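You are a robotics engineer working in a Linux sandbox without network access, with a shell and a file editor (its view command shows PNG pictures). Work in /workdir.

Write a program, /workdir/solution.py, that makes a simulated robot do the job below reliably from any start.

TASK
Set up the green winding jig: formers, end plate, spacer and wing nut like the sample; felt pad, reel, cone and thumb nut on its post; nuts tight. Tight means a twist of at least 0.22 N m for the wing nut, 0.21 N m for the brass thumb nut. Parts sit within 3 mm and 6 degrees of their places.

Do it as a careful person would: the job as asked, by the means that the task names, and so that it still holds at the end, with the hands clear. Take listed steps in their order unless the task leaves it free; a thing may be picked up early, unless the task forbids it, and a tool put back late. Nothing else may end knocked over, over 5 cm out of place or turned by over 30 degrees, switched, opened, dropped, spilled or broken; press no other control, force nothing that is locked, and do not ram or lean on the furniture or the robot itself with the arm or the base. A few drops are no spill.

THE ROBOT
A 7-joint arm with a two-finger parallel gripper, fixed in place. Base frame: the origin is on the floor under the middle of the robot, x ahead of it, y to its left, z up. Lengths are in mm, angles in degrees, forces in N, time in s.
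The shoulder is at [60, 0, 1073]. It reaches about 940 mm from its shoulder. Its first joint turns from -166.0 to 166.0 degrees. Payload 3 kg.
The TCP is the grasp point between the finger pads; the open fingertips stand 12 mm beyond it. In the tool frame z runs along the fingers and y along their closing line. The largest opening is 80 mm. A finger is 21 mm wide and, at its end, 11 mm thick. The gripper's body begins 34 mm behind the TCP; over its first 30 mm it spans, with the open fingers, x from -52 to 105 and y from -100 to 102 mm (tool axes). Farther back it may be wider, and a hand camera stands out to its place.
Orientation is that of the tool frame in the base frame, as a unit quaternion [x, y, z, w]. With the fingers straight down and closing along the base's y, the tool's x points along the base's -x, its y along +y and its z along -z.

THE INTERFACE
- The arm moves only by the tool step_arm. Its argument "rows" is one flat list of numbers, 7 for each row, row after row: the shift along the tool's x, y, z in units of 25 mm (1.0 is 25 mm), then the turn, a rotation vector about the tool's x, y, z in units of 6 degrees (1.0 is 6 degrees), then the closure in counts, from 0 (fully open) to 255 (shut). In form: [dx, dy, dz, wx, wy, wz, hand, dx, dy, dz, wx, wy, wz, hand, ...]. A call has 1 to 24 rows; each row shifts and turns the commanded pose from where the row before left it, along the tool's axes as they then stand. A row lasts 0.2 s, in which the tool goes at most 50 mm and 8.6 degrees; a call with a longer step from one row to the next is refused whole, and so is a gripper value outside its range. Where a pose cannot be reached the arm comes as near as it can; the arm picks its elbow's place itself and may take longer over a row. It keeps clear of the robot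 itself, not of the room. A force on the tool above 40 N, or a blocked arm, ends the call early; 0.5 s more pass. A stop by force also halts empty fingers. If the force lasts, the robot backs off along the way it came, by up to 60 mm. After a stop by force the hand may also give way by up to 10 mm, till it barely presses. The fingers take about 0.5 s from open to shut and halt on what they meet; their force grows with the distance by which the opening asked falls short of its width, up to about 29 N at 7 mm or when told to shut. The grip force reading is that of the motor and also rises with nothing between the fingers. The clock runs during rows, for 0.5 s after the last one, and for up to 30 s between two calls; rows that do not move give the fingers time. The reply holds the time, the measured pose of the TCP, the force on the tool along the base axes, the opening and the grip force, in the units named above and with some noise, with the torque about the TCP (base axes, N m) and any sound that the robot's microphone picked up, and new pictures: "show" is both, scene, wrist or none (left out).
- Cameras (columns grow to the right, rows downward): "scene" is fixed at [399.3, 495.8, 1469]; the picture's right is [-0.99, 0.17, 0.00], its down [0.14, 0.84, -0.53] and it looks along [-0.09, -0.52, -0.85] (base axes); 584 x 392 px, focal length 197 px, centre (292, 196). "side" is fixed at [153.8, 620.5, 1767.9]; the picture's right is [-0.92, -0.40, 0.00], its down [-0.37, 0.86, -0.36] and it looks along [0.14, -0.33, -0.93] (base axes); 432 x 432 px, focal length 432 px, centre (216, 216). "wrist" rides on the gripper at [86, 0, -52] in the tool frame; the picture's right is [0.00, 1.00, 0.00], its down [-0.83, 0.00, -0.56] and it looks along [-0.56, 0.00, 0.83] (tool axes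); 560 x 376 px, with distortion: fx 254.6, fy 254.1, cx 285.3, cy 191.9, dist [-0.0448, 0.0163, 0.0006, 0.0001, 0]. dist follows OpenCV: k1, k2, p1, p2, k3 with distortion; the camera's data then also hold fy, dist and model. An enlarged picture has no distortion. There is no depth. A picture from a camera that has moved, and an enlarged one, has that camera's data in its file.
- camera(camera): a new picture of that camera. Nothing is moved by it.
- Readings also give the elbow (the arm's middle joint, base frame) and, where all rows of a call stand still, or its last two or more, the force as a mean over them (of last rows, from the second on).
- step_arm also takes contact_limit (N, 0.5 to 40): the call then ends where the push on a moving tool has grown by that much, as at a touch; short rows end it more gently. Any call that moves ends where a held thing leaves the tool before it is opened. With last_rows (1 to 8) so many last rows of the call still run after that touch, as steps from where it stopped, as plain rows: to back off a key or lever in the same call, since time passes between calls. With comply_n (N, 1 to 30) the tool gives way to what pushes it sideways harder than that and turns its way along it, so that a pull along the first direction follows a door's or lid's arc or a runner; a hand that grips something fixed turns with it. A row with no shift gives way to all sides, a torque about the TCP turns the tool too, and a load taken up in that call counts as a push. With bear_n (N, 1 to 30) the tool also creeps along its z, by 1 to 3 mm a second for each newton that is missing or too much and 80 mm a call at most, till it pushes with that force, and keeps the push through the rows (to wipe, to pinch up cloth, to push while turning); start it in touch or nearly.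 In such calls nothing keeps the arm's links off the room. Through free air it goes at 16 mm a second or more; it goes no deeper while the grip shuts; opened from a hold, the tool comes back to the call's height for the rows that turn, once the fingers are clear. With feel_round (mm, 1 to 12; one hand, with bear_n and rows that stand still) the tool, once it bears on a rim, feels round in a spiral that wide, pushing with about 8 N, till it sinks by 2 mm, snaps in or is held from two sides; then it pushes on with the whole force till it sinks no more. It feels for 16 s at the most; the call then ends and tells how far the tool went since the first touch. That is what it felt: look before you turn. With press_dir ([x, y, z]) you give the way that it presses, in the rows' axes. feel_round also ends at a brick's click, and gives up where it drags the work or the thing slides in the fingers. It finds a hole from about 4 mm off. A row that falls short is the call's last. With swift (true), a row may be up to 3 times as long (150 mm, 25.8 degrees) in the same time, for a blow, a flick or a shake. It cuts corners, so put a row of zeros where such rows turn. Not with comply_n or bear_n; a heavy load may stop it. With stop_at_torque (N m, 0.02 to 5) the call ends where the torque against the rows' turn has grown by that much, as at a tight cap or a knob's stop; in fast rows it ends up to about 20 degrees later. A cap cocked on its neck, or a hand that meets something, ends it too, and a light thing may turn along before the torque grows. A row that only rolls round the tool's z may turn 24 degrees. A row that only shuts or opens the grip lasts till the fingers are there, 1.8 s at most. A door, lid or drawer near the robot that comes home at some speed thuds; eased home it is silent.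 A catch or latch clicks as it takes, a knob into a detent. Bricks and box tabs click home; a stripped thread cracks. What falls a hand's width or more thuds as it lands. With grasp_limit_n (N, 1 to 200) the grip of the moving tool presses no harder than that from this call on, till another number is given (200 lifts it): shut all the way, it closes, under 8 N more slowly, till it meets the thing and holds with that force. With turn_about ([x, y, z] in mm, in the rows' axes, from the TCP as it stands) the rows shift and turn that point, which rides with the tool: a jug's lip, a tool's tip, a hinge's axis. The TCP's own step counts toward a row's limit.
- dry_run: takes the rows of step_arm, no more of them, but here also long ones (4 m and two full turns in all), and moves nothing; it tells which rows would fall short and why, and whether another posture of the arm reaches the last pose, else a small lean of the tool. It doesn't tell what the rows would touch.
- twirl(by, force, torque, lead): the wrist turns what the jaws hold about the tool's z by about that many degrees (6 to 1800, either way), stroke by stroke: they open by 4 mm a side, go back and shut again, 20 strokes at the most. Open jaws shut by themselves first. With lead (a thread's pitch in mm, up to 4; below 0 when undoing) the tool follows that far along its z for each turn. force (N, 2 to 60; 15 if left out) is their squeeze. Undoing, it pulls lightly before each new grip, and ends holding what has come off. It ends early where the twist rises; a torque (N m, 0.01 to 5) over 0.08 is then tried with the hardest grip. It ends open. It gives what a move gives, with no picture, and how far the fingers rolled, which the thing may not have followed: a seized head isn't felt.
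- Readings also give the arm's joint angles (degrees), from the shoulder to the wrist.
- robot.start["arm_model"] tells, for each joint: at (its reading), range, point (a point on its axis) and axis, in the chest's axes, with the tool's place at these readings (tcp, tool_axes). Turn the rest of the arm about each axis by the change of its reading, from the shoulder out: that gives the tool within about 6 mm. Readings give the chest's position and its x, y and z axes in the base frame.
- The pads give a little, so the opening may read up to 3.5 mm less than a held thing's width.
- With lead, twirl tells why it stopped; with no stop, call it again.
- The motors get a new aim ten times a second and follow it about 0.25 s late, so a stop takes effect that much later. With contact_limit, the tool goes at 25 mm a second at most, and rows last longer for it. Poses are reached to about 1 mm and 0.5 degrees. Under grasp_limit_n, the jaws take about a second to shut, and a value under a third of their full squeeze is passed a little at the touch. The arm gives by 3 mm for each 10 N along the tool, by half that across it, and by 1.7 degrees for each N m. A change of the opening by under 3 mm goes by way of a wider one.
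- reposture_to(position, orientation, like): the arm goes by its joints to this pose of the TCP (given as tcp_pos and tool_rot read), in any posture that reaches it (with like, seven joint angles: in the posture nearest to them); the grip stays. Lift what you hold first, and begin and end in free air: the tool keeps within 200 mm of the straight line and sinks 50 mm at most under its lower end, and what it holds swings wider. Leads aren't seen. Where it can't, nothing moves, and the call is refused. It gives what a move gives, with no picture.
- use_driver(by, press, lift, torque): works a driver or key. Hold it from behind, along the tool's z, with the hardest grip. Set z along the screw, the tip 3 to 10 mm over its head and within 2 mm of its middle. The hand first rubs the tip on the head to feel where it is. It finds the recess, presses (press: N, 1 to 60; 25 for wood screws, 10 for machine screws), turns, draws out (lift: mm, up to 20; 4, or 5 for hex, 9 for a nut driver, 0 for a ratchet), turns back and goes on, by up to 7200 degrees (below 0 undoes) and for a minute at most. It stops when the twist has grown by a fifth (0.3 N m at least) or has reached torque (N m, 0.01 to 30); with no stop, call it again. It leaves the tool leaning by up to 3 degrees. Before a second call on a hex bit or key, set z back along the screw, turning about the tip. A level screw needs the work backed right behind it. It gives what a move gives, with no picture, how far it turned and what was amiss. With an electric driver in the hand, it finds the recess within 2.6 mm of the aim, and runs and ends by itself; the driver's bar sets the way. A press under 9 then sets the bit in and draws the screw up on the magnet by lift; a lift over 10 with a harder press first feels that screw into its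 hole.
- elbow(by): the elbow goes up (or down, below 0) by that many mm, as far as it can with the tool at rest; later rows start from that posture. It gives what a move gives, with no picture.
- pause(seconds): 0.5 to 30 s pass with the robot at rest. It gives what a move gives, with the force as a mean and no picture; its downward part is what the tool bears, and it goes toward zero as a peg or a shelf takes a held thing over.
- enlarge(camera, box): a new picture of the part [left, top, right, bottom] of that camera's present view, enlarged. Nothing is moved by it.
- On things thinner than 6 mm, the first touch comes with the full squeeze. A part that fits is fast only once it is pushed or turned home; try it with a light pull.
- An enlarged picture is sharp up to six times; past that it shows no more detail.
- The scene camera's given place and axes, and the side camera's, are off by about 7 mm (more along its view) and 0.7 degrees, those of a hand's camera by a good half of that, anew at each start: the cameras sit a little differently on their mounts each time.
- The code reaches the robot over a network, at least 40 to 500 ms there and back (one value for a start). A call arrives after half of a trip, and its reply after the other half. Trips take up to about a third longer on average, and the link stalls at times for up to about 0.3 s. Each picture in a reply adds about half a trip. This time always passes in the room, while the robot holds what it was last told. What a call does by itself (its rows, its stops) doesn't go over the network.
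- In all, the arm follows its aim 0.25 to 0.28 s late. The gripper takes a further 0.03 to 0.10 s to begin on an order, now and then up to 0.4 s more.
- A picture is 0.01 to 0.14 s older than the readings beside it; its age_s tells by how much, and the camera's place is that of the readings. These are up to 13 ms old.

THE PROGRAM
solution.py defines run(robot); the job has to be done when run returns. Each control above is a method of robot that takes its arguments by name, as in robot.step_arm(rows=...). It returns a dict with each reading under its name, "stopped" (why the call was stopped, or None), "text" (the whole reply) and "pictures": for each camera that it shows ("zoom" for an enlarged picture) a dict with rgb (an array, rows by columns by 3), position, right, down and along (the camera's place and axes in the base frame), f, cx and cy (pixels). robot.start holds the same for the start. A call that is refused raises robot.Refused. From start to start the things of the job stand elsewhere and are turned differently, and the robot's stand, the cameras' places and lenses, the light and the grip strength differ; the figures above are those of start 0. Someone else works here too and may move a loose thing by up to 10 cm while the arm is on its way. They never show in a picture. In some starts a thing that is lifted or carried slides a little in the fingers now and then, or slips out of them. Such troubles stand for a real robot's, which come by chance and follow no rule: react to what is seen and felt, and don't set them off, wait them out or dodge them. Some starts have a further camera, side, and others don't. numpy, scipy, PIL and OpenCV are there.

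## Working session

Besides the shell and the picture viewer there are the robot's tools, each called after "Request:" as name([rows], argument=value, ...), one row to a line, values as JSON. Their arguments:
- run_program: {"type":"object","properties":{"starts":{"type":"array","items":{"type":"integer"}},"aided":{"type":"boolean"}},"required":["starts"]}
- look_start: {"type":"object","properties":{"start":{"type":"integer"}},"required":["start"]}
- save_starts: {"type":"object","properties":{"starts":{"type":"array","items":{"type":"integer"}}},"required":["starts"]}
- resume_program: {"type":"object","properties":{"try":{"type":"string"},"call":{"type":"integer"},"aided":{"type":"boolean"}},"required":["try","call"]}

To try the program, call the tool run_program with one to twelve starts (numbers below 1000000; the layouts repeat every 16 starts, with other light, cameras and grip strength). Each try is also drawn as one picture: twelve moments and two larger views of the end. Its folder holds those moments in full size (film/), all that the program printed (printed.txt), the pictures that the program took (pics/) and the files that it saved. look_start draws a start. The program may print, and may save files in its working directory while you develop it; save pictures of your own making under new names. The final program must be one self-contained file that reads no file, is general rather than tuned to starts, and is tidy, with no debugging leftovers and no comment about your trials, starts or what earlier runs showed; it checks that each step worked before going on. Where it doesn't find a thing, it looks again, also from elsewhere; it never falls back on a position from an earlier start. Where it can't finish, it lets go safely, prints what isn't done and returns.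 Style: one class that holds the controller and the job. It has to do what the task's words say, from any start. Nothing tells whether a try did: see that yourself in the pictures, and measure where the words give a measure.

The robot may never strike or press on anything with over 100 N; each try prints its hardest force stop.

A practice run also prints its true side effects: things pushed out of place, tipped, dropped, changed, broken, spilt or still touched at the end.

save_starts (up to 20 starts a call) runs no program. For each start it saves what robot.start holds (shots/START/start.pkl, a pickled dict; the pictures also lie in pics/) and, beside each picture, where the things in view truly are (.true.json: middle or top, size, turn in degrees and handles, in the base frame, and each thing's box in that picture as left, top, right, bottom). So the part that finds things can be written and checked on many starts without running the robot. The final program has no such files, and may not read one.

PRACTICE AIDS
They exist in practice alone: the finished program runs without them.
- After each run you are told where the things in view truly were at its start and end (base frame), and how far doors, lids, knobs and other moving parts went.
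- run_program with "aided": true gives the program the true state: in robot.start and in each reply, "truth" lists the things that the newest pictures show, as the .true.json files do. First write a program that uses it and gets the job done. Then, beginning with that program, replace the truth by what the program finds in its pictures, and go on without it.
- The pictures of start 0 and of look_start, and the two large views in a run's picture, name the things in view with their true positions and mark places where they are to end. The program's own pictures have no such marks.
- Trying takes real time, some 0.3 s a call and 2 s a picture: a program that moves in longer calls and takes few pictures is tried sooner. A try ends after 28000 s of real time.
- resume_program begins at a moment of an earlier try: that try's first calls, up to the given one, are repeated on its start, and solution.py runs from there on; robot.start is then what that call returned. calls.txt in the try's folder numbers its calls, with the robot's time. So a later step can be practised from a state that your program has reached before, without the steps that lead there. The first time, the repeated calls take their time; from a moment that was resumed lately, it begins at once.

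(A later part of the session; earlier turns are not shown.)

```bash
cd /workdir && cat src/e_handle.py
```

```text
    # ------------------------------------------------------------ handling parts

    def pick_up(self, part):
        """Take the part from where it lies, after a last look at it; tell if it is in the hand."""
        hills = self.hills(self.relief(self.things(part)))
        grasp = self.choose(part, hills, self.grasps(part))
        if not grasp:
            self.draw_nearer(part, hills)
            return False
        part.tried.append(grasp.tool)
        if not self.approach(self.hover_over(hills, grasp.tool, grasp.opening), grasp.opening):
            return False
        guesses = [part.frame] if part.reversible else [part.frame, overturned(part, part.frame)]
        seen, _ = self.look_again(part, guesses, reach=6)
        if seen.support < .5 or not is_near(seen.frame, part.frame, 15, 45):
            self.lose(part, place_of(part.frame))
            return False
        target, part.frame = seen.frame @ inv(part.frame) @ grasp.tool, seen.frame
        if self.follow([backed(target, norm(place_of(self.aim) - place_of(grasp.tool)))]) or self.lower(target) > 2.5:
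            return False
        self.set_jaws(0)
        self.lose(part, place_of(part.frame))
        if not part.width - 5 < self.opening < grasp.span + 3:
            self.set_jaws(grasp.opening)
            return False
        part.tried.pop()
        self.held = Record(part=part, hold=inv(raised(target, self.tool[2, 3] - target[2, 3])) @ target @ grasp.hold,
                           width=self.opening)
        return True

    def draw_nearer(self, part, hills):
        """Pull a part that no grasp reaches toward the robot, with the shut fingers pressed on its top."""
        top = moved(part.frame, part.shape.points)
        top = top[top[:, 2] > top[:, 2].max() - 1]
        nearest = top[norm(top - SHOULDER, axis=1).argmin()]
        spot = nearest + 10 * unit(top.mean(0) - nearest)
        pull = pose(50 * unit((SHOULDER - spot) * (1, 1, 0)))
        options = []
        for turn, lean in product((0, -12, 12), (20, 30, 37, 44)):
            tool = pointing_down(spot, bearing_of(spot - SHOULDER) + turn, lean) @ pose((10.5, 0, -FINGERTIP))
            options.append(Record(tool=tool, opening=0, cost=lean / 2 + self.crowding(hills, pull @ tool, 0)))
        press = self.choose(part, hills, options)
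        if press and self.approach(self.hover_over(hills, press.tool, 0), 0):
            part.tried.append(press.tool)
            if self.lower(raised(press.tool, -3)) < 5:
                self.follow([pull @ self.aim], pace=6, bear_n=6, press_dir=(-press.tool[2, :3]).tolist())
            self.rise()
            self.lose(part, place_of(part.frame))

    def approach(self, hover, opening):
        """Come down from above to the pose, with the jaws this wide; tell if that went through."""
        if not self.swing(hover):
            return False
        self.set_jaws(opening)
        return not self.follow([hover])

    def still_holds(self):
        """Whether the part is still between the fingers; if not, they open, as they may have shut on a pin."""
        if self.held and (self.opening < self.held.part.width - 6 or 'left the tool' in str(self.reply['stopped'])):
            print(f'The {self.held.part.name} slipped out of the fingers.')
            self.lose(self.held.part, place_of(self.tool))
            self.let_go()
            self.rise()
        return self.held is not None

    def carry(self, target, hills):
        """Take the held part to above the target, clear of everything on the way; tell if it got there."""
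        start, part, joints = self.aim, self.held.part, self.posture(target, spare=0)
        if joints is None:
            return False
        corners = self.route(place_of(start), place_of(target), part.shape.radius)
        lengths = np.append(0, np.cumsum(norm(np.diff(corners, axis=0)[:, :2], axis=1) + 1))
        turn = (wrapped(bearing_of(place_of(target) - SHOULDER) - bearing_of(place_of(start) - SHOULDER))
                + self.joints[6] - joints[6])
        turn += wrapped(yaw_of(target) - yaw_of(start) - turn)
        rest = rotation_of(inv(spin(turn * Z) @ start) @ target)
        shares = np.linspace(0, 1, int(max(lengths[-1] / 28, (abs(turn) + norm(rest)) / 7.5)) + 2)
        places = interpolate.interp1d(lengths / lengths[-1], corners, axis=0)(shares)
        path = [pose(place, share * turn * Z) @ spin(rotation_of(start)) @ spin(share * rest)
                for place, share in zip(places, shares)]
        load = np.vstack([finger_skin(round(self.opening)), moved(self.held.hold, part.shape.points)])
        needed = np.maximum(self.bench + 75, [
            tool[2, 3] + self.shortfall(hills, np.vstack([moved(tool, load), body_of(tool)])).max() for tool in path])
        heights = np.minimum(np.maximum.accumulate(needed), np.maximum.accumulate(needed[::-1])[::-1])
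        heights = ndimage.maximum_filter(heights, 3)
        path = [raised(tool, height - tool[2, 3]) for tool, height in zip(path, heights)]
        stopped = any(self.posture(tool, spare=0) is None for tool in path) or self.follow(path, pace=40)
        if stopped and self.still_holds():
            stopped = not self.swing(target) or self.follow(path[-1:])
        return self.still_holds() and not stopped

    def measure_hold(self):
        """Measure the held part's pose in the hand, with no more slip than the picture proves; tell if it shows."""
        part, upright = self.held.part, spin(180 * X)
        frame = upright @ self.held.hold
        view = self.picture(moved(self.tool @ self.held.hold, part.shape.middle), part.shape.radius + 10)
        view.frame = upright @ inv(self.tool) @ view.frame
        pivot, best = pose(moved(frame, part.grip * Z)), None
        for pitches, rises, freedom, lead in (([0], [0], SLIDING, 0), ([0], range(-9, 5), SLIPPING, .04),
                                              (range(-48, 49, 6), range(-9, 5), SWINGING, .08)):
            guesses = [pivot @ spin(pitch * Y) @ inv(pivot) @ frame for pitch in pitches]
            guesses = sweep(part.shape, [view], guesses, 9, rises, cell=.6, keep=3)
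            found = best_fit(part.shape, guesses + [frame], [view], freedom)
            best = found if not best or found.support > best.support + lead else best
        if best.support > .45:
            self.held.hold = upright @ best.frame
        return best.support > .45

    def let_go(self):
        self.set_jaws(self.held.width + 14)
        self.held = None

    def landing(self, load, hills):
        """The tool's pose that stands the held part, as upright as the hand can, on a free spot; or None."""
        part, hold = self.held.part, self.held.hold
        lean = np.clip(lean_of(inv(hold)), *LEAN_LIMITS)
        for spot in self.free_spots(part):
            options = []
            for turn in range(-180, 180, 20):
                tool = pointing_down((0, 0, 0), yaw_of(self.tool) + turn, lean)
                middle, lowest = moved(tool @ hold, part.shape.middle), moved(tool, load)[:, 2].min()
                tool = pose(spot - (*middle[:2], lowest - .5)) @ tool
                options.append((self.crowding(hills, tool, self.opening + 14) + abs(turn) / 180, tool))
            for cost, tool in sorted(options, key=lambda option: option[0]):
                if cost < 8 and self.reaches(tool):
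                    return tool
        return None

    def set_down(self):
        """Put the held part down on a free spot, or else under the hand; then see how it lies."""
        part, hold = self.held.part, self.held.hold
        hills = self.hills(self.relief(self.things()))
        load = np.vstack([moved(hold, part.shape.corners), finger_skin(round(self.opening))])
        tool = self.landing(load, hills)
        if tool is None or not self.carry(tool, hills) or self.follow([self.hover_over(hills, tool, self.opening)]):
            tool = self.aim
        if self.still_holds():
            self.lower(raised(tool, self.bench - moved(tool, load)[:, 2].min() + .5))
            self.let_go()
            self.lose(part, np.append(moved(self.tool @ hold, part.shape.middle)[:2], self.bench))
            self.examine(part, part.last_place)

    def yaw_for_pin(self, part):
        """The held part's yaw on the jig that leaves the hand most room as it goes down the pin; or None."""
        if part.stroke:
            return self.wrist_room(part)[0] - yaw_of(self.jig) - yaw_of(inv(self.held.hold))
        heights = self.relief(self.things())
        axis = np.round(cells(self.grid, place_of(self.seat_of(part)))).astype(int).tolist()
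        hills = self.hills(cv2.circle(heights, axis, int(45 / self.grid.cell), 0, cv2.FILLED))
        options = []
        for yaw in (90, 270) if part.period else range(0, 360, 10):
            tool = self.deepest(part, yaw)
            joints = self.posture(tool)
            if joints is not None:
                detour = abs(joints[6] - self.joints[6]) / 300
                options.append((self.crowding(hills, tool, self.opening + 14) + detour, yaw))
        return min(options)[1] if options else None

    def deepest(self, part, yaw):
        """The tool's pose with the held part on its seat or in the thread's start, or the palm just over the pin."""
        tool = self.seat_of(part, yaw) @ inv(self.held.hold)
        if part.stroke:
            return raised(tool, part.pin.tip - NUT_ENTRY - part.seat)
        return raised(tool, max(0, self.bench + part.pin.tip - PALM + 2 - tool[2, 3]))

    def put_on_pin(self):
        """Carry the held part to its pin and slide it down, or start it on the thread; tell if it is on."""
        part = self.held.part
        yaw = self.yaw_for_pin(part)
        if yaw is None:
            return False
        above = raised(self.seat_of(part, yaw), part.pin.tip + 5 - part.seat)
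        if not self.carry(above @ inv(self.held.hold), self.hills(self.relief(self.things()))):
            return False
        for _ in range(3):
            if not (self.still_holds() and self.measure_hold() and self.is_mountable(part, self.held.hold)):
                break
            start = above @ inv(self.held.hold)
            if not self.follow([start], pace=10) and self.slide_on(part, self.deepest(part, yaw)):
                return True
            back = raised(self.aim, start[2, 3] + 15 - self.aim[2, 3])
            if self.still_holds() and 'force' in str(self.follow([back], pace=15, contact_limit=20)):
                return self.still_holds()
        return False

    def slide_on(self, part, target):
        """Go down the pin to the target, feeling for the way where the part catches; tell if it got there."""
        push, width, tolerance = (6, 2, 1.5) if part.stroke else (8, 3, 3.5)
        left, before = self.lower(target), np.inf
        while self.still_holds() and tolerance < left < before - 1:
            self.send([self.row()] * 4, bear_n=push, feel_round=width)
            left, before = self.tool[2, 3] - target[2, 3], left
        if not self.held or left > tolerance:
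            return False
        if part.stroke:
            axis = pose(place_of(self.held.hold))
            turns = np.linspace(0, self.wrist_room(part)[1], 24)
            self.follow([self.aim @ axis @ spin(turn * Z) @ inv(axis) for turn in turns], bear_n=3)
        elif before < np.inf:
            self.follow([raised(target, left + 1)])
        return True

    def install(self, part):
        """Get the part to its seat, each time going on from how it is seen to lie; tell if it sits there."""
        for _ in range(14):
            if part.frame is None and not self.find(part):
                break
            height = self.height_on_pin(part)
            if height is not None and height < part.leeway:
                part.frame, part.mounted = part.frame if part.stroke else self.seat_of(part), True
                break
            if height is not None and part.stroke and height < part.pin.tip - part.seat:
                self.run_down(part, height)
            elif self.pick_up(part):
                if self.is_mountable(part, self.held.hold) and self.put_on_pin():
                    self.let_go()
                    self.look_at_pin(part)
                elif self.still_holds():
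                    self.set_down()
        return part.mounted

    # ------------------------------------------------------------ the nuts

    def wrist_room(self, nut):
        """The tool's first yaw and the length for strokes that keep off the spindle and the wrist's stops."""
        low, high = self.chain.range[6]
        outward = bearing_of(place_of(self.seat_of(nut)) - SHOULDER) + 180 - (low + high) / 2
        middle = wrapped(outward - yaw_of(self.jig) - 180) if nut.pin is POST else -25
        limit = (high - low) / 2.25
        first, last = np.clip([middle - nut.stroke / 2, middle + nut.stroke / 2], -limit, limit)
        return outward - first, last - first

    def roll(self, degrees, lead=0, pace=23, **options):
        """Turn the hand about its axis, above 0 to tighten, as it goes down by lead; tell if a twist ended it."""
        count = int(abs(degrees) / pace) + 1
        return 'torque' in str(self.send([self.row(lead / count * Z, degrees / count * Z)] * count, **options))

    def grip_nut(self, nut):
        """Take hold of the nut on its pin, square to any wings; tell if it is between the fingers."""
        yaw, _ = self.wrist_room(nut)
        yaw -= (yaw - yaw_of(nut.frame)) % nut.period if nut.period else 0
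        height = max(self.height_on_pin(nut), 0) + nut.tip_height + FINGERTIP
        grip = pointing_down(place_of(self.seat_of(nut)) + height * Z, yaw)
        if not self.approach(raised(grip, 30), 2 * nut.shape.radius + 10) or self.lower(grip) > 2.5:
            return False
        self.set_jaws(0)
        return abs(self.opening - nut.width) < 5

    def grip_again(self, nut):
        """Open the jaws, turn back toward the start of a stroke as far as any wings allow, and shut them."""
        turned = self.turned(nut)
        self.set_jaws(2 * nut.shape.radius + 10)
        self.roll(-nut.period * ((turned + 20) // nut.period) if nut.period else -turned)
        self.set_jaws(0)

    def turned(self, nut):
        """How far the hand has come in its stroke."""
        return (self.wrist_room(nut)[0] - yaw_of(self.aim) + 45) % 360 - 45

    def turn_on(self, nut, way):
        """Screw the gripped nut on by this many mm, stroke by stroke; tell if it met its seat before that."""
        _, stroke = self.wrist_room(nut)
        lowest = self.seat_of(nut)[2, 3] + nut.tip_height + FINGERTIP
        left = 360 * way / THREAD_PITCH
        while left > 0:
            if self.turned(nut) > stroke - 10:
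                self.grip_again(nut)
            degrees = min(stroke - self.turned(nut), left)
            lead = np.clip(self.aim[2, 3] - lowest, 0, THREAD_PITCH * degrees / 360)
            if self.roll(degrees, lead, stop_at_torque=.15):
                return True
            left -= degrees
        return False

    def leave_nut(self, nut):
        self.set_jaws(2 * nut.shape.radius + 10)
        self.look_at_pin(nut)

    def run_down(self, nut, height):
        """Screw the nut from this height down to just above its seat."""
        if self.grip_nut(nut):
            self.turn_on(nut, height - 1.3)
        self.leave_nut(nut)

    def twist_tight(self, nut):
        """Turn the seated nut slowly to well past tight; where the pads slip before that, feel if it is tight."""
        for twist in [nut.firm] * 4 + [1.2 * nut.tight] * 2:
            self.grip_again(nut)
            if self.roll(52, pace=2.2, stop_at_torque=twist):
                return True
        return False

    def tighten(self, nut):
        """Screw the nut home and twist it; tell if it was felt to be tight and is seen on its seat."""
        for _ in range(3):
            if not self.install(nut):
                break
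            tight = self.grip_nut(nut) and self.turn_on(nut, 5) and self.twist_tight(nut)
            self.leave_nut(nut)
            nut.mounted = False
            if tight and self.install(nut):
                return True
        return False

    # ------------------------------------------------------------ the job

    def is_in_the_way(self, part):
        """Whether the part leans or lies on something, or will be hemmed in by the time that it is needed."""
        if tilt_of(part.frame) > 1 or part.frame[2, 3] > self.bench + 3:
            return True
        now, later = (self.choose(part, self.hills(self.relief(self.with_mounted(parts, part))), self.grasps(part))
                      for parts in ([], self.parts[:self.parts.index(part)]))
        return now and (not later or later.cost > max(now.cost, 6) + 3)

    def clear_the_way(self):
        """Move the parts that are in the way to free spots, the highest first."""
        known = [part for part in self.parts[1:] if part.frame is not None]
        for part in sorted(known, key=lambda part: -moved(part.frame, part.shape.middle)[2]):
            for _ in range(4):
                if (part.frame is None and not self.find(part)) or not self.is_in_the_way(part):
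                    break
                if self.pick_up(part):
                    self.set_down()

    def work(self):
        """Do the job as far as it goes, and strike what is done off the list."""
        views = self.find_jig()
        if views:
            self.map_bench(views)
            self.clear_the_way()
            for stack in self.stacks:
                for part in takewhile(self.install, stack):
                    self.to_do.remove(f'mounting the {part.name}')
            for *_, nut in self.stacks:
                if nut.mounted and self.tighten(nut):
                    self.to_do.remove(f'tightening the {nut.name}')

    def run(self):
        try:
            self.work()
        except Exception as trouble:
            print(f'The work was broken off: {trouble!r}')
            if self.held:
                self.set_down()
        self.set_jaws(80)
        self.rise()
        print('Not done: ' + '; '.join(self.to_do) if self.to_do else 'The jig is set up and both nuts are tight.')


def run(robot):
    JigSetup(robot).run()
```

```bash
cd /workdir && cat src/d_find.py
```

```text
    # ------------------------------------------------------------ finding things

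    def rough_jig_poses(self):
        """Places where the jig may be: from the first pictures, then from a look round with the hand camera."""
        home = self.tool
        for picture in self.robot.start['pictures'].values():
            yield spot_jig(make_view(picture))
        for bearing in (45, 85, 0, -45, -85):
            if self.swing(pose(SHOULDER, bearing * Z) @ pose(-SHOULDER) @ home):
                yield recognise_jig(self.picture())

    def find_jig(self):
        """Find the jig, and measure the camera's mount on it; give the pictures of the bench, or None."""
        for rough in self.rough_jig_poses():
            above = [] if rough is None else self.view_from_above([place_of(rough)], 380)
            self.jig = recognise_jig(above[0]) if above else None
            if self.jig is None:
                continue
            stations = [(-90, -15), (-5, 0), (-5, 45), (-180, 0), (100, -10), (100, 45)]
            around = self.view_round(moved(self.jig, 50 * Z), 115, stations, len(stations))
            views = above + self.survey()
            solved = solve_mount(self.jig, around + views)
            if solved:
                self.jig, self.mount = solved
                self.bench = self.jig[2, 3]
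                self.grid = make_grid(self.jig @ pose((-160, -110, 0)), (800, 420), 1.5)
                self.white = bench_colour(views, self.grid)
                self.clutter = np.zeros(self.grid.size[::-1], np.float32)
                return [self.corrected(view) for view in views]
        return None

    def map_bench(self, views):
        """Find the missing parts in pictures of the whole bench, and the heights of the other things on it."""
        self.search([part for part in self.parts if part.frame is None], views, self.grid)
        coarse = make_grid(self.jig @ pose((-160, -110, 0)), (400, 210), 3)
        self.clutter, self.worktop = (cv2.resize(layer, self.grid.size, interpolation=cv2.INTER_NEAREST)
                                      for layer in carve(views, coarse, self.things()))

    def things(self, without=None, near=None):
        """The shape and pose of the jig and of each part whose place is known."""
        things = [(JIG, self.jig)] + [(part.shape, part.frame) for part in self.parts
                                      if part is not without and part.frame is not None]
        return [(shape, frame) for shape, frame in things
                if near is None or norm((place_of(frame) - near)[:2]) < shape.radius + 110]

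    def is_vacant(self, place):
        """Whether a place is within reach, and no known part has its middle there."""
        return norm((place - SHOULDER)[:2]) < 920 and all(
            norm((place_of(frame) - place)[:2]) > 12 for shape, frame in self.things() if shape is not JIG)

    def is_possible(self, part, frame):
        """Whether the part could lie so without reaching into the bench or the known things."""
        points = moved(frame, part.shape.points)
        inside = np.zeros(len(points), bool)
        for shape, other in self.things(part, near=place_of(frame)):
            own = moved(inv(other), points)
            inside |= hidden(shape, own, own, slack=1.5)
        return inside.mean() < .15 and points[:, 2].min() > self.bench - 3

    def search(self, parts, views, grid):
        """Find the parts in the views, with a closer look at those that don't plainly lie flat on the bench."""
        plans, leads = {}, []
        for part in parts:
            height = min((9, 15, 44), key=lambda level: abs(level - part.face))
            if height not in plans:
                plans[height] = mosaic(views, grid, height)
            places = [guess for guess in likely_places(part, plans[height]) if self.is_vacant(place_of(guess))]
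            for guess in places[:12]:
                nearest = sorted(views, key=lambda view: norm((place_of(view.frame) - place_of(guess))[:2]))[:3]
                found = fit(part.shape, guess, nearest, LEVEL, screens=self.things(near=place_of(guess)))
                if (found.support > .72 and self.is_possible(part, found.frame)
                        and has_colour(part, found.frame, nearest)):
                    part.frame = squared(part, found.frame)
                    break
            else:
                leads += [(rank, part, place_of(guess)) for rank, guess in enumerate(places[:6])]
        for _, part, place in sorted(leads, key=lambda lead: lead[0]):
            if part.frame is None and self.is_vacant(place):
                self.examine(part, place)

    def examine(self, part, place, reach=16):
        """Look closely from three sides for the part, lying in any way near the place or a little above it."""
        middle, radius = place + part.shape.middle, part.shape.radius
        stations = [(-90, 45), (-90, -8), (0, 40), (-135, -15), (135, -15), (0, 25), (-170, 0), (90, 20), (-45, 10)]
        stations = np.add(stations, (40 * (self.surveys % 3 - 1), 0))
        views = self.view_round(middle + 12 * Z, radius + reach + 16, stations, 3)
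        if len(views) < 2:
            return False
        screens, cell, fits = self.things(part, near=place), max(radius / 25, .9), []
        for tilts in ([0], range(18, 91, 18)) if part.reversible else ([0], [180], range(18, 180, 18)):
            guesses = sweep(part.shape, views, [pose(middle) @ attitude for attitude in attitudes(part, tilts)],
                            reach, np.arange(-2, 60, 2 * cell), cell, keep=3 + 2 * len(tilts))
            fits += [fit(part.shape, guess, views, FREE, np.geomspace(max(radius / 7, 2.5), .8, 6), screens)
                     for guess in guesses]
            best = max(fits, key=lambda found: (self.is_possible(part, found.frame), found.evidence))
            if best.support > .8 and best.evidence > 2 * radius:
                break
        flat = pose((*moved(best.frame, part.shape.middle)[:2], self.bench), yaw_of(best.frame) * Z)
        flat = fit(part.shape, flat, views, LEVEL, screens=screens)
        best = flat if flat.evidence > .8 * best.evidence else best
        supports = sorted(fit(part.shape, best.frame, [view], FIXED, (.8,), screens).support for view in views)
        if (supports[-2] > .55 and best.evidence > 2 * radius and self.is_possible(part, best.frame)
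                and has_colour(part, best.frame, views)):
            part.frame = squared(part, best.frame)
            lowest = moved(part.frame, part.shape.corners)[:, 2].min() - self.bench
            part.frame = raised(part.frame, -lowest * (lowest < 2))
        return part.frame is not None

    def look_again(self, part, guesses, reach):
        """Fit the part near one of the guessed poses to a close picture from where the hand is; with that picture."""
        middles = np.array([moved(guess, part.shape.middle) for guess in guesses])
        views = [self.picture(middles.mean(0), part.shape.radius + 12 + np.ptp(middles[:, 2]) / 3)]
        screens = self.things(part, near=middles[0])
        guesses = sweep(part.shape, views, guesses, reach, cell=.8, screens=screens, keep=2)
        return best_fit(part.shape, guesses, views, LEVEL if part.period else SLIDING, screens), views[0]

    def look_at_pin(self, part):
        """Draw the open hand up from the part on its pin, and measure how high the part is from the slanting view."""
        seat = place_of(self.seat_of(part))
        self.follow([raised(self.aim, HOVER)], pace=15)
        yaws = range(0, 180, 10) if part.stroke and part.period else [90]
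        guesses = [raised(self.seat_of(part, yaw), height) for yaw in yaws for height in range(0, 15, 2)]
        seen, view = self.look_again(part, guesses, reach=3)
        eye = place_of(view.frame)
        ray = moved(seen.frame, part.shape.middle) - eye
        part.frame = pose(ray * ((seat - eye)[:2] @ ray[:2] / (ray[:2] @ ray[:2]) - 1)) @ seen.frame
        if seen.support < .55 or self.height_on_pin(part) is None:
            self.lose(part, seat)

    def height_on_pin(self, part):
        """How far above its seat the part is; None if it isn't on its pin."""
        *aside, height = moved(inv(self.seat_of(part)), moved(part.frame, part.grip * Z)) - part.grip * Z
        return height if norm(aside) < 4 and tilt_of(part.frame) < 20 and height > -6 else None

    def lose(self, part, place):
        part.frame, part.last_place = None, place

    def examine_stacks(self, part, stacks):
        """Look for the part on top of the stacks, hanging higher on their pins, and on the jig's base round them."""
        for stack in stacks:
            pin = stack[0].pin
            top = next((other.seat for other in stack if not other.mounted), pin.tip)
            for height, reach in ((top - 16, 34), (BASE_HEIGHT, 60), (top + 40, 34)):
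                if part.frame is None and height < pin.tip:
                    self.examine(part, moved(self.jig, (pin.x, 0, height)), reach)

    def find(self, part):
        """Look for a part round where it was last, then all over the bench and on the stacks."""
        if part.last_place is not None:
            spot = np.append(part.last_place[:2], self.bench)
            self.examine_stacks(part, [stack for stack in self.stacks
                                       if norm((place_of(self.seat_of(stack[0])) - spot)[:2]) < 70])
            spots = [spot + moved(spin(turn * Z), 90 * X) for turn in range(0, 360, 90)]
            views = part.frame is None and self.view_from_above(spots)
            if views:
                self.search([part], views, make_grid(pose(spot), (240, 240), 1.5))
        for _ in range(2):
            if part.frame is None:
                self.map_bench(self.survey())
                self.examine_stacks(part, self.stacks)
        return part.frame is not None

    # ------------------------------------------------------------ room for the hand

    def seat_of(self, part, yaw=90):
        """The part's pose when it is mounted."""
        return self.jig @ pose((part.pin.x, 0, part.seat), yaw * Z)

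    def relief(self, things):
        """Heights over the bench in two layers: of these things, and of the clutter, which may be overrated."""
        heights = np.zeros_like(self.clutter)
        for shape, frame in things:
            for solid in shape.solids:
                corners = moved(frame, np.vstack(solid))
                top = cover(np.zeros_like(heights), cells(self.grid, corners), corners[:, 2].max() - self.bench)
                heights = np.maximum(heights, top)
        return np.dstack([heights, self.clutter])

    def hills(self, heights):
        """For each cell, layer and margin, the height that keeps that margin from the relief."""
        heights = np.where(heights > 0, heights + np.float32(self.bench), np.float32(0))
        sizes = 2 * np.round(MARGINS / self.grid.cell).astype(int) + 1
        return np.stack([cv2.dilate(heights, cv2.getStructuringElement(cv2.MORPH_ELLIPSE, (size, size)))
                         for size in sizes], axis=-1) + MARGINS.astype(np.float32)

    def shortfall(self, hills, points):
        """For each layer and margin, how far the points would have to rise to keep that margin."""
        columns, rows = np.clip(np.round(cells(self.grid, points)).astype(int), 0, np.subtract(self.grid.size, 1)).T
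        return (hills[rows, columns] - points[:, 2:, None]).max(0)

    def crowding(self, hills, tool, opening):
        """A cost for how near the fingers and the hand's body come to things: 0 if far, over 35 if into them."""
        cost = 0
        for points, wish in ((moved(tool, finger_skin(round(opening))), 1), (body_of(tool), 2)):
            for shortfall in self.shortfall(hills, points):
                nearness = 12 / (MARGINS / wish + 1)
                cost += nearness[shortfall < 0].min() - nearness[-1] if shortfall[0] < 0 else 35 + shortfall[0] / 5
        return cost

    def hover_over(self, hills, tool, opening):
        """The pose above the tool's from which the camera looks well down, and the way has to be felt."""
        points = np.vstack([moved(tool, finger_skin(round(opening))), body_of(tool)])
        return backed(tool, max(HOVER, HOVER - 1.5 * lean_of(tool), *self.shortfall(hills, points)[:, -2]))

    def grasps(self, part):
        """The ways to take the part where it lies, each with a cost for its drawbacks."""
        level = tilt_of(part.frame) < 1
        floor = part.frame[2, 3] + part.tip_height if level else self.bench + 1.5
        for turn in part.turns:
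            skew = wrapped(turn, 90) if part.period else 0
            aligned = part.frame @ pointing_down((0, 0, 0), turn)
            roll = abs(aligned[2, 1])
            if roll > .6:
                continue
            for lean, slide in product((0, 10, -10, 20, -20, 30, *LEAN_LIMITS, 46, 52), part.slides):
                pitch = wrapped(lean - lean_of(aligned))
                tool = part.frame @ pointing_down(part.grip * Z, turn, pitch) @ pose((slide, 0, -4 * (not level)))
                tips = moved(tool, oblong(-10.5, 10.5, -part.width / 2 - 15, part.width / 2 + 15, FINGERTIP))
                tool = raised(tool, max(0, floor - tips[:, 2].min()))
                inside = moved(inv(tool) @ part.frame, part.shape.points)
                inside = inside[(np.abs(inside[:, 0]) < 11) & (inside[:, 2] < FINGERTIP)]
                if len(inside) < 10:
                    continue
                hold = inv(tool) @ part.frame @ spin(skew * Z)
                tilt_left = abs(pitch - np.clip(pitch, *LEAN_LIMITS))
                cost = (abs(slide) / 8 + abs(skew) / 8 + abs(lean) / 40 + abs(pitch) / 40 + 10 * roll
                        + np.interp(tilt_left, (0, 95, 115), (0, 12, 27)) + 4 * (not self.is_mountable(part, hold)))
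                x, _, z = moved(hold, np.outer(np.linspace(2 * part.grip - part.face, part.face, 5), Z)).T
                cost += 2.5 * max(0, 4.5 - np.minimum(10.5 + part.flat - np.abs(x), FINGERTIP - z).max())
                span = 2 * np.abs(inside[:, 1]).max()
                for gap, extra in ((7, 0), (3.5, 1.5)):
                    yield Record(tool=tool, hold=hold, span=span, opening=min(span + 2 * gap, 80), cost=cost + extra)

    def choose(self, part, hills, options):
        """The option within reach that is best in its own cost, its room and not having failed before; or None."""
        best = None
        for option in sorted(options, key=lambda option: option.cost):
            if best and option.cost >= best.cost:
                break
            option.cost += self.crowding(hills, option.tool, option.opening)
            option.cost += 20 * sum(is_near(option.tool, failed, 20, 20) for failed in part.tried)
            if (not best or option.cost < best.cost) and self.reaches(option.tool):
                best = option
        return best

    @staticmethod
    def is_mountable(part, hold):
        """Whether a part with this pose in the tool frame can go onto its pin as it is held."""
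        tool = inv(hold)
        aslant, aside = 180 - tilt_of(tool), norm(place_of(tool)[:2])
        deep = tool[2, 3] - FINGERTIP < part.tip_height - 2.5
        if part.stroke:
            crosswise = part.period and abs(wrapped(yaw_of(tool), 180)) > 25
            return aslant < 6 and aside < 5 and not (deep or crosswise)
        return aslant < 9 and not deep

    def with_mounted(self, parts, without):
        """The things as they stand now, and these parts as they will sit once mounted."""
        return self.things(without) + [(part.shape, self.seat_of(part)) for part in parts]

    def route(self, start, end, radius):
        """The corners of a way from start to end that keeps a load of this radius over bare bench where it can."""
        size = int(2 * radius / self.grid.cell)
        risk = np.minimum(self.relief(self.things()).max(2), 100) + np.float32(60) * (self.worktop == 0)
        risk = cv2.dilate(risk, cv2.getStructuringElement(cv2.MORPH_ELLIPSE, (size, size)))
        risk = 1 + cv2.GaussianBlur(risk, (0, 0), 15 / self.grid.cell) / 4
        stops = moved(self.jig, list(product(range(-560, 200, 40), range(-260, 0, 40), [0])))
        stops = np.vstack([start, end, stops[np.abs(norm((stops - SHOULDER)[:, :2], axis=1) - 570) < 220]])
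        legs = (stops - stops[:, None]) * (1, 1, 0)
        ways = stops[:, None, None] + np.linspace(0, 1, 40)[:, None] * legs[:, :, None]
        costs = norm(legs, axis=2) * sample(risk, cells(self.grid, ways)).mean(2) + 40
        corners, before = [1], dijkstra(costs, indices=0, return_predecessors=True)[1]
        while corners[-1]:
            corners.append(before[corners[-1]])
        return stops[corners[::-1]]

    def free_spots(self, part):
        """Places on the bench where the part can be put down and taken again, the best first."""
        heights = self.relief(self.with_mounted(self.parts, part)).max(2) + (self.worktop == 0)
        room, headroom = (self.grid.cell * cv2.distanceTransform((heights <= limit).astype(np.uint8), cv2.DIST_L2, 3)
                          for limit in (0, 40))
        rows, columns = np.indices(heights.shape)
        own = moved(inv(self.jig) @ self.grid.matrix, np.dstack([columns, rows, 0 * rows]))[::4, ::4]
        spots, room, headroom = moved(self.jig, own), room[::4, ::4], headroom[::4, ::4]
        score = (np.minimum(room - part.shape.radius, 45) + np.minimum(headroom, 140) / 2
                 - np.maximum(np.abs(norm((spots - SHOULDER)[..., :2], axis=2) - 560) - 140, 0) / 2
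                 - norm((spots - place_of(self.tool))[..., :2], axis=2) / 20)
        score[(room < part.shape.radius + 10) | (own[..., 1] > 30) | (own[..., 0] < -550)] = -np.inf
        peaks = np.argwhere((score == ndimage.maximum_filter(score, 9)) & np.isfinite(score))
        return spots[tuple(peaks[np.argsort(-score[tuple(peaks.T)])[:8]].T)]
```

```bash
cd /workdir && cat src/c_arm.py; cat src/z_dev.py; cat xres.py; cat xdraw.py
```

```text
class JigSetup:
    """The arm's controller and the job."""

    def __init__(self, robot):
        self.robot = robot
        self.chain = Record(**{key: np.array(value, float) for key, value in robot.start['arm_model'].items()})
        self.chest = np.array(robot.start['chest position'], float)
        self.read(robot.start)
        self.aim, self.closure, self.snags = self.tool, 0, 0
        self.mount, self.white = np.eye(4), np.ones(3, np.float32)
        self.bench, self.surveys = USUAL_BENCH, 0
        self.jig = self.grid = self.clutter = self.worktop = None
        self.stacks = make_stacks()
        self.parts = [part for stack in self.stacks for part in stack]
        self.held = None
        self.to_do = ([f'mounting the {part.name}' for part in self.parts]
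                      + [f'tightening the {stack[-1].name}' for stack in self.stacks])

    # ------------------------------------------------------------ the arm

    def read(self, reply):
        """Take in a reply; tell why its call was stopped, if it was."""
        self.reply = reply
        self.tool = pose(reply['tcp_pos'], np.degrees(Rotation.from_quat(reply['tool_rot']).as_rotvec()))
        self.joints = np.array(reply['joint angles'], float)
        self.opening = reply['width']
        return reply['stopped']

    def forward(self, joints):
        """The tool's pose at these joint angles, and its rate of change with each."""
        frame, points, axes = pose(self.chest), [], []
        for point, axis, change in zip(self.chain.point, unit(self.chain.axis), joints - self.chain.at):
            points.append(moved(frame, point))
            axes.append(frame[:3, :3] @ axis)
            frame = frame @ pose(point, axis * change) @ pose(-point)
        tool = pose(self.chain.tcp)
        tool[:3, :3] = self.chain.tool_axes.T
        tool = frame @ tool
        return tool, np.hstack([np.radians(np.cross(axes, place_of(tool) - points)), 4 * np.array(axes)]).T

    def posture(self, target, spare=15):
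        """Joint angles with the elbow up that reach the target with the wrist spare from its stops; or None."""
        bearing = bearing_of(place_of(target) - SHOULDER)
        joints = np.array([bearing, 25, 0, 100, 0, 55, bearing + 180 - yaw_of(target)])
        low, high = self.chain.range.T
        for _ in range(25):
            tool, rates = self.forward(joints)
            error = np.append(place_of(target) - place_of(tool), 4 * rotation_of(target @ inv(tool)))
            if norm(error) < 1:
                joints[6] = wrapped(joints[6] - (low[6] + high[6]) / 2) + (low[6] + high[6]) / 2
                return joints if low[6] + spare < joints[6] < high[6] - spare else None
            rates[:, 2] *= .3
            step = rates.T @ np.linalg.solve(rates @ rates.T + .1 * np.eye(6), error) * [1, 1, .3, 1, 1, 1, 1]
            joints += step * min(1, 25 / np.abs(step).max())
            joints[:6] = np.clip(joints[:6], low[:6] + [3, 3, 3, 30, 3, 5], high[:6] - 3)
        return None

    def overhead(self, target):
        """The pose at travel height above the target."""
        return raised(target, max(0, self.bench + TRAVEL_HEIGHT - target[2, 3]))

    def reaches(self, target):
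        """Whether the arm gets to the target and to above it, with the hand's body clear of the bench."""
        return body_of(target)[:, 2].min() > self.bench + 2 and all(
            self.posture(tool) is not None for tool in (target, self.overhead(target)))

    def row(self, shift=(0, 0, 0), turn=(0, 0, 0)):
        return np.array([*np.divide(shift, 25), *np.divide(turn, 6), self.closure])

    def send(self, rows, **options):
        """Run rows and keep track of the commanded pose; tell why they ended early, if they did."""
        for first in range(0, len(rows), 24):
            batch = rows[first:first + 24]
            stopped = self.read(self.robot.step_arm(rows=np.ravel(batch).tolist(), show='none', **options))
            for row in batch:
                self.aim = self.aim @ pose(25 * row[:3], 6 * row[3:6])
            if 'bear_n' in options:
                self.aim = raised(self.aim, self.tool[2, 3] - self.aim[2, 3])
            if stopped or not is_near(self.tool, self.aim, 12, 7):
                self.aim = self.tool
                return stopped or 'the arm fell short'
        return None

    def follow(self, waypoints, pace=45, **options):
        """Go through the poses in straight lines, by at most pace a row; tell why that was stopped, if it was."""
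        rows, here = [], self.aim
        for there in waypoints:
            change = inv(here) @ there
            shift, turn = place_of(change), rotation_of(change)
            count = int(max(norm(shift) / pace, norm(turn) / 8)) + 1
            rows += [self.row(moved(spin(-turn * i / count), shift / count), turn / count) for i in range(count)]
            here = there
        return self.send(rows, **options)

    def lower(self, target):
        """Go down to the target or to a touch that is felt twice; tell how far above the target that is."""
        stopped = self.follow([target], pace=5, contact_limit=4)
        if 'force' in str(stopped) and self.tool[2, 3] > target[2, 3] + 1.5:
            self.follow([target], pace=5, contact_limit=4)
        return self.tool[2, 3] - target[2, 3]

    def rise(self):
        """Go straight up to travel height; tell if nothing held the hand back."""
        low = self.tool[2, 3] < self.bench + TRAVEL_HEIGHT - 15
        caught = low and 'force' in str(self.follow([raised(self.aim, 8), self.overhead(self.aim)]))
        self.snags = self.snags + 1 if caught else 0
        return not caught

    def swing(self, target):
        """Rise and go above the target by the joints, which also puts the elbow up; tell if that went through."""
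        if self.snags > 2:
            raise RuntimeError('the hand is caught on something')
        target = self.overhead(target)
        joints = self.posture(target, spare=8)
        if joints is None or not self.rise():
            return False
        try:
            stopped = self.read(self.robot.reposture_to(
                position=place_of(target).tolist(), orientation=Rotation.from_matrix(target[:3, :3]).as_quat().tolist(),
                like=joints.tolist()))
        except self.robot.Refused:
            return False
        self.aim = self.tool if stopped else target
        return not stopped

    def set_jaws(self, opening):
        self.closure = int(np.clip(round((80 - opening) / 80 * 255), 0, 255))
        self.send([self.row()])

    # ------------------------------------------------------------ taking pictures

    def picture(self, centre=None, span=None):
        """The hand camera's view, or an enlarged one that shows span to each side of a point."""
        if centre is None:
            reply = self.robot.camera(camera='wrist')
        else:
            whole = self.robot.start['pictures']['wrist']
            camera, limits = self.tool @ CAMERA @ self.mount, np.array(whole['rgb'].shape[1::-1])
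            spot = pixels(np.array([[whole['f'], 0, whole['cx']], [0, whole['f'], whole['cy']], Z]), camera, centre)
            half = max(span * whole['f'] / norm(centre - place_of(camera)), 31) * np.array([1.3, 1])
            half = np.minimum(half, limits / 2)
            spot = np.clip(spot, half, limits - half)
            reply = self.robot.enlarge(camera='wrist', box=[int(side) for side in (*spot - half, *spot + half)])
        view = self.corrected(make_view(next(iter(reply['pictures'].values()))))
        slack = (6 if self.clutter is None else 1) * np.array(list(product((-1, 1), repeat=3)))
        for solid in fingers(self.opening):
            corners = (np.vstack(solid)[:, None] + slack).reshape(-1, 3)
            cover(view.clear, pixels(view.lens, view.frame, moved(self.tool, corners)), 0)
        return view

    def corrected(self, view):
        """The view with the camera's measured mount, and its colours as shares of the bench's."""
        view.frame, view.rgb = view.frame @ self.mount, view.rgb / self.white
        return view

    def sight(self, point, distance, turn, lean):
        """Bring the camera to this distance from the point, turned from the way outward; tell if it got there."""
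        tool = pointing_down((0, 0, 0), bearing_of(point - SHOULDER) + turn, lean)
        return self.swing(pose(point - moved(tool, place_of(CAMERA) + distance * moved(spin(-20 * Y), Z))) @ tool)

    def view_from_above(self, spots, height=330):
        """Whole pictures straight down onto each of the spots, or as near to them as the arm gets."""
        views, visited = [], []
        self.set_jaws(80)
        for spot in spots:
            outward = (spot - SHOULDER)[:2]
            spot = np.append(SHOULDER[:2] + unit(outward) * np.clip(norm(outward), 340, 770), self.bench)
            if all(norm(spot - other) > 80 for other in visited) and self.sight(spot, height, -90, 20):
                visited.append(spot)
                views.append(self.picture())
        return views

    def view_round(self, point, span, stations, count):
        """Up to count enlarged pictures of the point, from those stations (turn, lean) that the arm gets to."""
        views = []
        for turn, lean in stations:
            if len(views) < count and self.sight(point, 300, turn, lean):
                views.append(self.picture(point, span))
        return views

    def survey(self):
        """Pictures of all the bench round the jig, each time from somewhat other places."""
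        self.surveys += 1
        shift = moved(spin(137 * self.surveys * Z), 60 * X) * (self.surveys > 1)
        return self.view_from_above([moved(self.jig, shift + (x, y, 0)) for i, x in enumerate(np.linspace(280, -600, 6))
                                     for y in (130, -50, -230)[::(-1) ** i]])



# ======== development wrapper
import pickle as _pickle, time as _time, functools as _ft, traceback as _tb
_log = open('log.txt', 'w'); _t0 = _time.time(); _depth = [0]
def note(*a): print('  ' * _depth[0], *a, file=_log, flush=True)
def _slim(o):
    if isinstance(o, Record) and hasattr(o, 'tone'):
        return dict(VIEW=1, rgb=np.clip(o.rgb * _white[0] + .5, 0, 255).astype(np.uint8), lens=o.lens, frame=o.frame, clear=(o.clear > .5))
    if isinstance(o, dict): return {k: _slim(v) for k, v in o.items()}
    if isinstance(o, (list, tuple)): return [_slim(v) for v in o]
    return o
def keep(name, o): _pickle.dump(_slim(o), open(name + '.pkl', 'wb'))
def _f(o):
    if isinstance(o, np.ndarray) and o.shape == (4, 4):
        return '<%.1f %.1f %.1f y%.1f t%.1f>' % (*o[:3, 3], yaw_of(o), 180 - tilt_of(o) if o[2, 2] < -.7 else tilt_of(o))
    if isinstance(o, np.ndarray): return str(o.round(1).tolist()) if o.size < 9 else 'array'
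    if isinstance(o, Record):
        if hasattr(o, 'name'): return o.name
        if hasattr(o, 'tone'): return 'view%s' % getattr(o, 'n', '')
        if hasattr(o, 'planes'): return 'shape'
        return '{' + ' '.join(k + '=' + _f(v) for k, v in vars(o).items()) + '}'
    if isinstance(o, (list, tuple)): return '[' + ' '.join(_f(v) for v in o[:7]) + (' ..%d]' % len(o) if len(o) > 7 else ']')
    if isinstance(o, (float, np.floating)): return '%.2f' % o
    return str(o)[:60]
class _Spy:
    def __init__(s, r): s._r = r; s.start = r.start; s.Refused = r.Refused; s.truth = {}; s.n = 0
    def __getattr__(s, n):
        def call(**k):
            s.n += 1
            try: r = getattr(s._r, n)(**k)
            except s.Refused as e: note('#', n, 'REFUSED', e); raise
            for t in r.get('truth', []): s.truth[t['name']] = t
            if n not in ('camera', 'enlarge'):
                q = pose(r['tcp_pos'], np.degrees(Rotation.from_quat(r['tool_rot']).as_rotvec()))
                note('#%d' % s.n, n[:4], len(k.get('rows', [])) // 7, {a: b for a, b in k.items() if a not in ('rows', 'show', 'like', 'position', 'orientation')} or '', 't%.0f' % r['clock'], _f(q), 'F', r['ft_force'], 'Tz', r['torque'][2], 'w', r['width'], r['finger_force'],
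                     'q', np.round(r['joint angles']).astype(int).tolist(), (r['stopped'] or '')[:70], r.get('sound', ''))
            return r
        return call
def _trace(fn, skip):
    @_ft.wraps(fn)
    def g(*a, **k):
        note('>', fn.__name__, ' '.join(_f(x) for x in a[skip:]), ' '.join(n + '=' + _f(v) for n, v in k.items())); _depth[0] += 1; t = _time.process_time()
        try: r = fn(*a, **k)
        finally: _depth[0] -= 1
        note('<', fn.__name__, _f(r), 'cpu %.1f real %.0f' % (_time.process_time() - t, _time.time() - _t0)); return r
    return g
def _result(fn):
    def g(*a, **k):
        r = fn(*a, **k); note('=', fn.__name__, _f(a[2]) if fn.__name__ == 'fit' else '', _f(r)); return r
    return g
fit = _result(fit); sweep = _result(sweep); spot_jig = _result(spot_jig); solve_mount = _result(solve_mount); has_colour = _result(has_colour)
_QUIET = 'read forward posture overhead reaches row send follow settle rise swing set_jaws picture corrected sight rough_jig_poses __init__ things is_vacant seat_of relief hills shortfall crowding hover_over grasps with_mounted deepest still_holds roll let_go is_possible wrist_room turned lose grip_again approach'.split()
_QUIET += globals().get('_MORE_QUIET', [])
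for _n, _fn in list(vars(JigSetup).items()):
    if callable(_fn) and _n not in _QUIET and not isinstance(_fn, staticmethod): setattr(JigSetup, _n, _trace(_fn, 1))
_picture = JigSetup.picture; _count = [0]; _white = [1]
def _pic(self, *a, **k):
    v = _picture(self, *a, **k); _count[0] += 1; v.n = _count[0]; _white[0] = self.white
    keep('v%03d' % v.n, dict(view=v, tool=self.tool, opening=self.opening, truth=dict(self.robot.truth), mount=self.mount, white=self.white)); return v
JigSetup.picture = _pic
_send = JigSetup.send; _swing = JigSetup.swing
def _err(self): note('  err', (place_of(self.tool) - place_of(self.aim)).round(1).tolist(), rotation_of(self.tool @ inv(self.aim)).round(1).tolist())
def _send2(self, *a, **k):
    r = _send(self, *a, **k)
    if r: note('  STOPTEXT', r)
    else: _err(self)
    return r
def _swing2(self, *a, **k):
    r = _swing(self, *a, **k)
    if r: _err(self)
    return r
JigSetup.send = _send2; JigSetup.swing = _swing2
def _state(job): return {k: v for k, v in vars(job).items() if k not in ('robot', 'reply')}
_install = JigSetup.install
def _inst(self, part):
    _pickle.dump(_state(self), open('state_%s_%d.pkl' % (part.name.replace(' ', '_'), self.robot.n), 'wb'))
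    return _install(self, part)
JigSetup.install = _inst
def run(robot):
    job = JigSetup(_Spy(robot))
    try: job.run()
    except Exception: note(_tb.format_exc()); print(_tb.format_exc()[-600:])
    note('END real %.0f cpu %.0f' % (_time.time() - _t0, _time.process_time()))

import glob as _glob
def run(robot):
    job = JigSetup(_Spy(robot))
    state = _pickle.load(open(STATE, 'rb'))
    for k in 'chain chest tool joints opening aim'.split(): state.pop(k)
    state['chain'] = job.chain
    vars(job).update(state); job.aim = job.tool
    try: STEPS(job)
    except Exception: note(_tb.format_exc()); print(_tb.format_exc()[-600:])
    note('END real %.0f cpu %.0f' % (_time.time() - _t0, _time.process_time()))

def _r(p): return round(norm((place_of(p.frame) - SHOULDER)[:2])), place_of(p.frame).round().tolist(), round(yaw_of(p.frame)), round(tilt_of(p.frame))
def run(robot):
    job = JigSetup(_Spy(robot))
    try:
        job.map_bench(job.find_jig())
        part = job.parts[2]
        if job.pick_up(part):
            out = unit((place_of(job.tool) - SHOULDER) * (1, 1, 0))
            hold = job.held.hold
            best = None
            for a in range(-40, 41, 5):
                for r in range(900, 800, -10):
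                    b = bearing_of(out) + a
                    for lean in (33, 40):
                        tool = pointing_down(SHOULDER * (1, 1, 0) + moved(spin(b * Z), r * X) + (job.bench + 30) * Z, b, lean)
                        own = moved(inv(job.jig), place_of(tool))
                        if own[1] < 30 and own[0] > -590 and job.reaches(tool):
                            c = job.crowding(job.hills(job.relief(job.things())), raised(tool, -20), 70) if best is None or r >= best[1] - 30 else 99
                            if best is None or r - c * 2 > best[0]: best = (r - c * 2, r, tool)
            print('best', best[:2], _f(best[2]))
            tool = best[2]
            job.swing(tool); load = moved(hold, part.shape.corners)
            job.follow([raised(tool, 50)]); job.lower(raised(tool, job.bench - moved(tool, load)[:, 2].min() + .5)); job.let_go(); job.lose(part, place_of(tool)); job.find(part)
        else: job.find(part)
        for _ in range(2):
            a = _r(part); hills = job.hills(job.relief(job.things(part)))
            g = job.choose(part, hills, job.grasps(part))
            job.draw_nearer(part, hills)
            if part.frame is None: job.find(part)
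            print(part.name, 'grasp' if g else 'none', a, '->', _r(part))
    except Exception: note(_tb.format_exc()); print(_tb.format_exc()[-600:])
```

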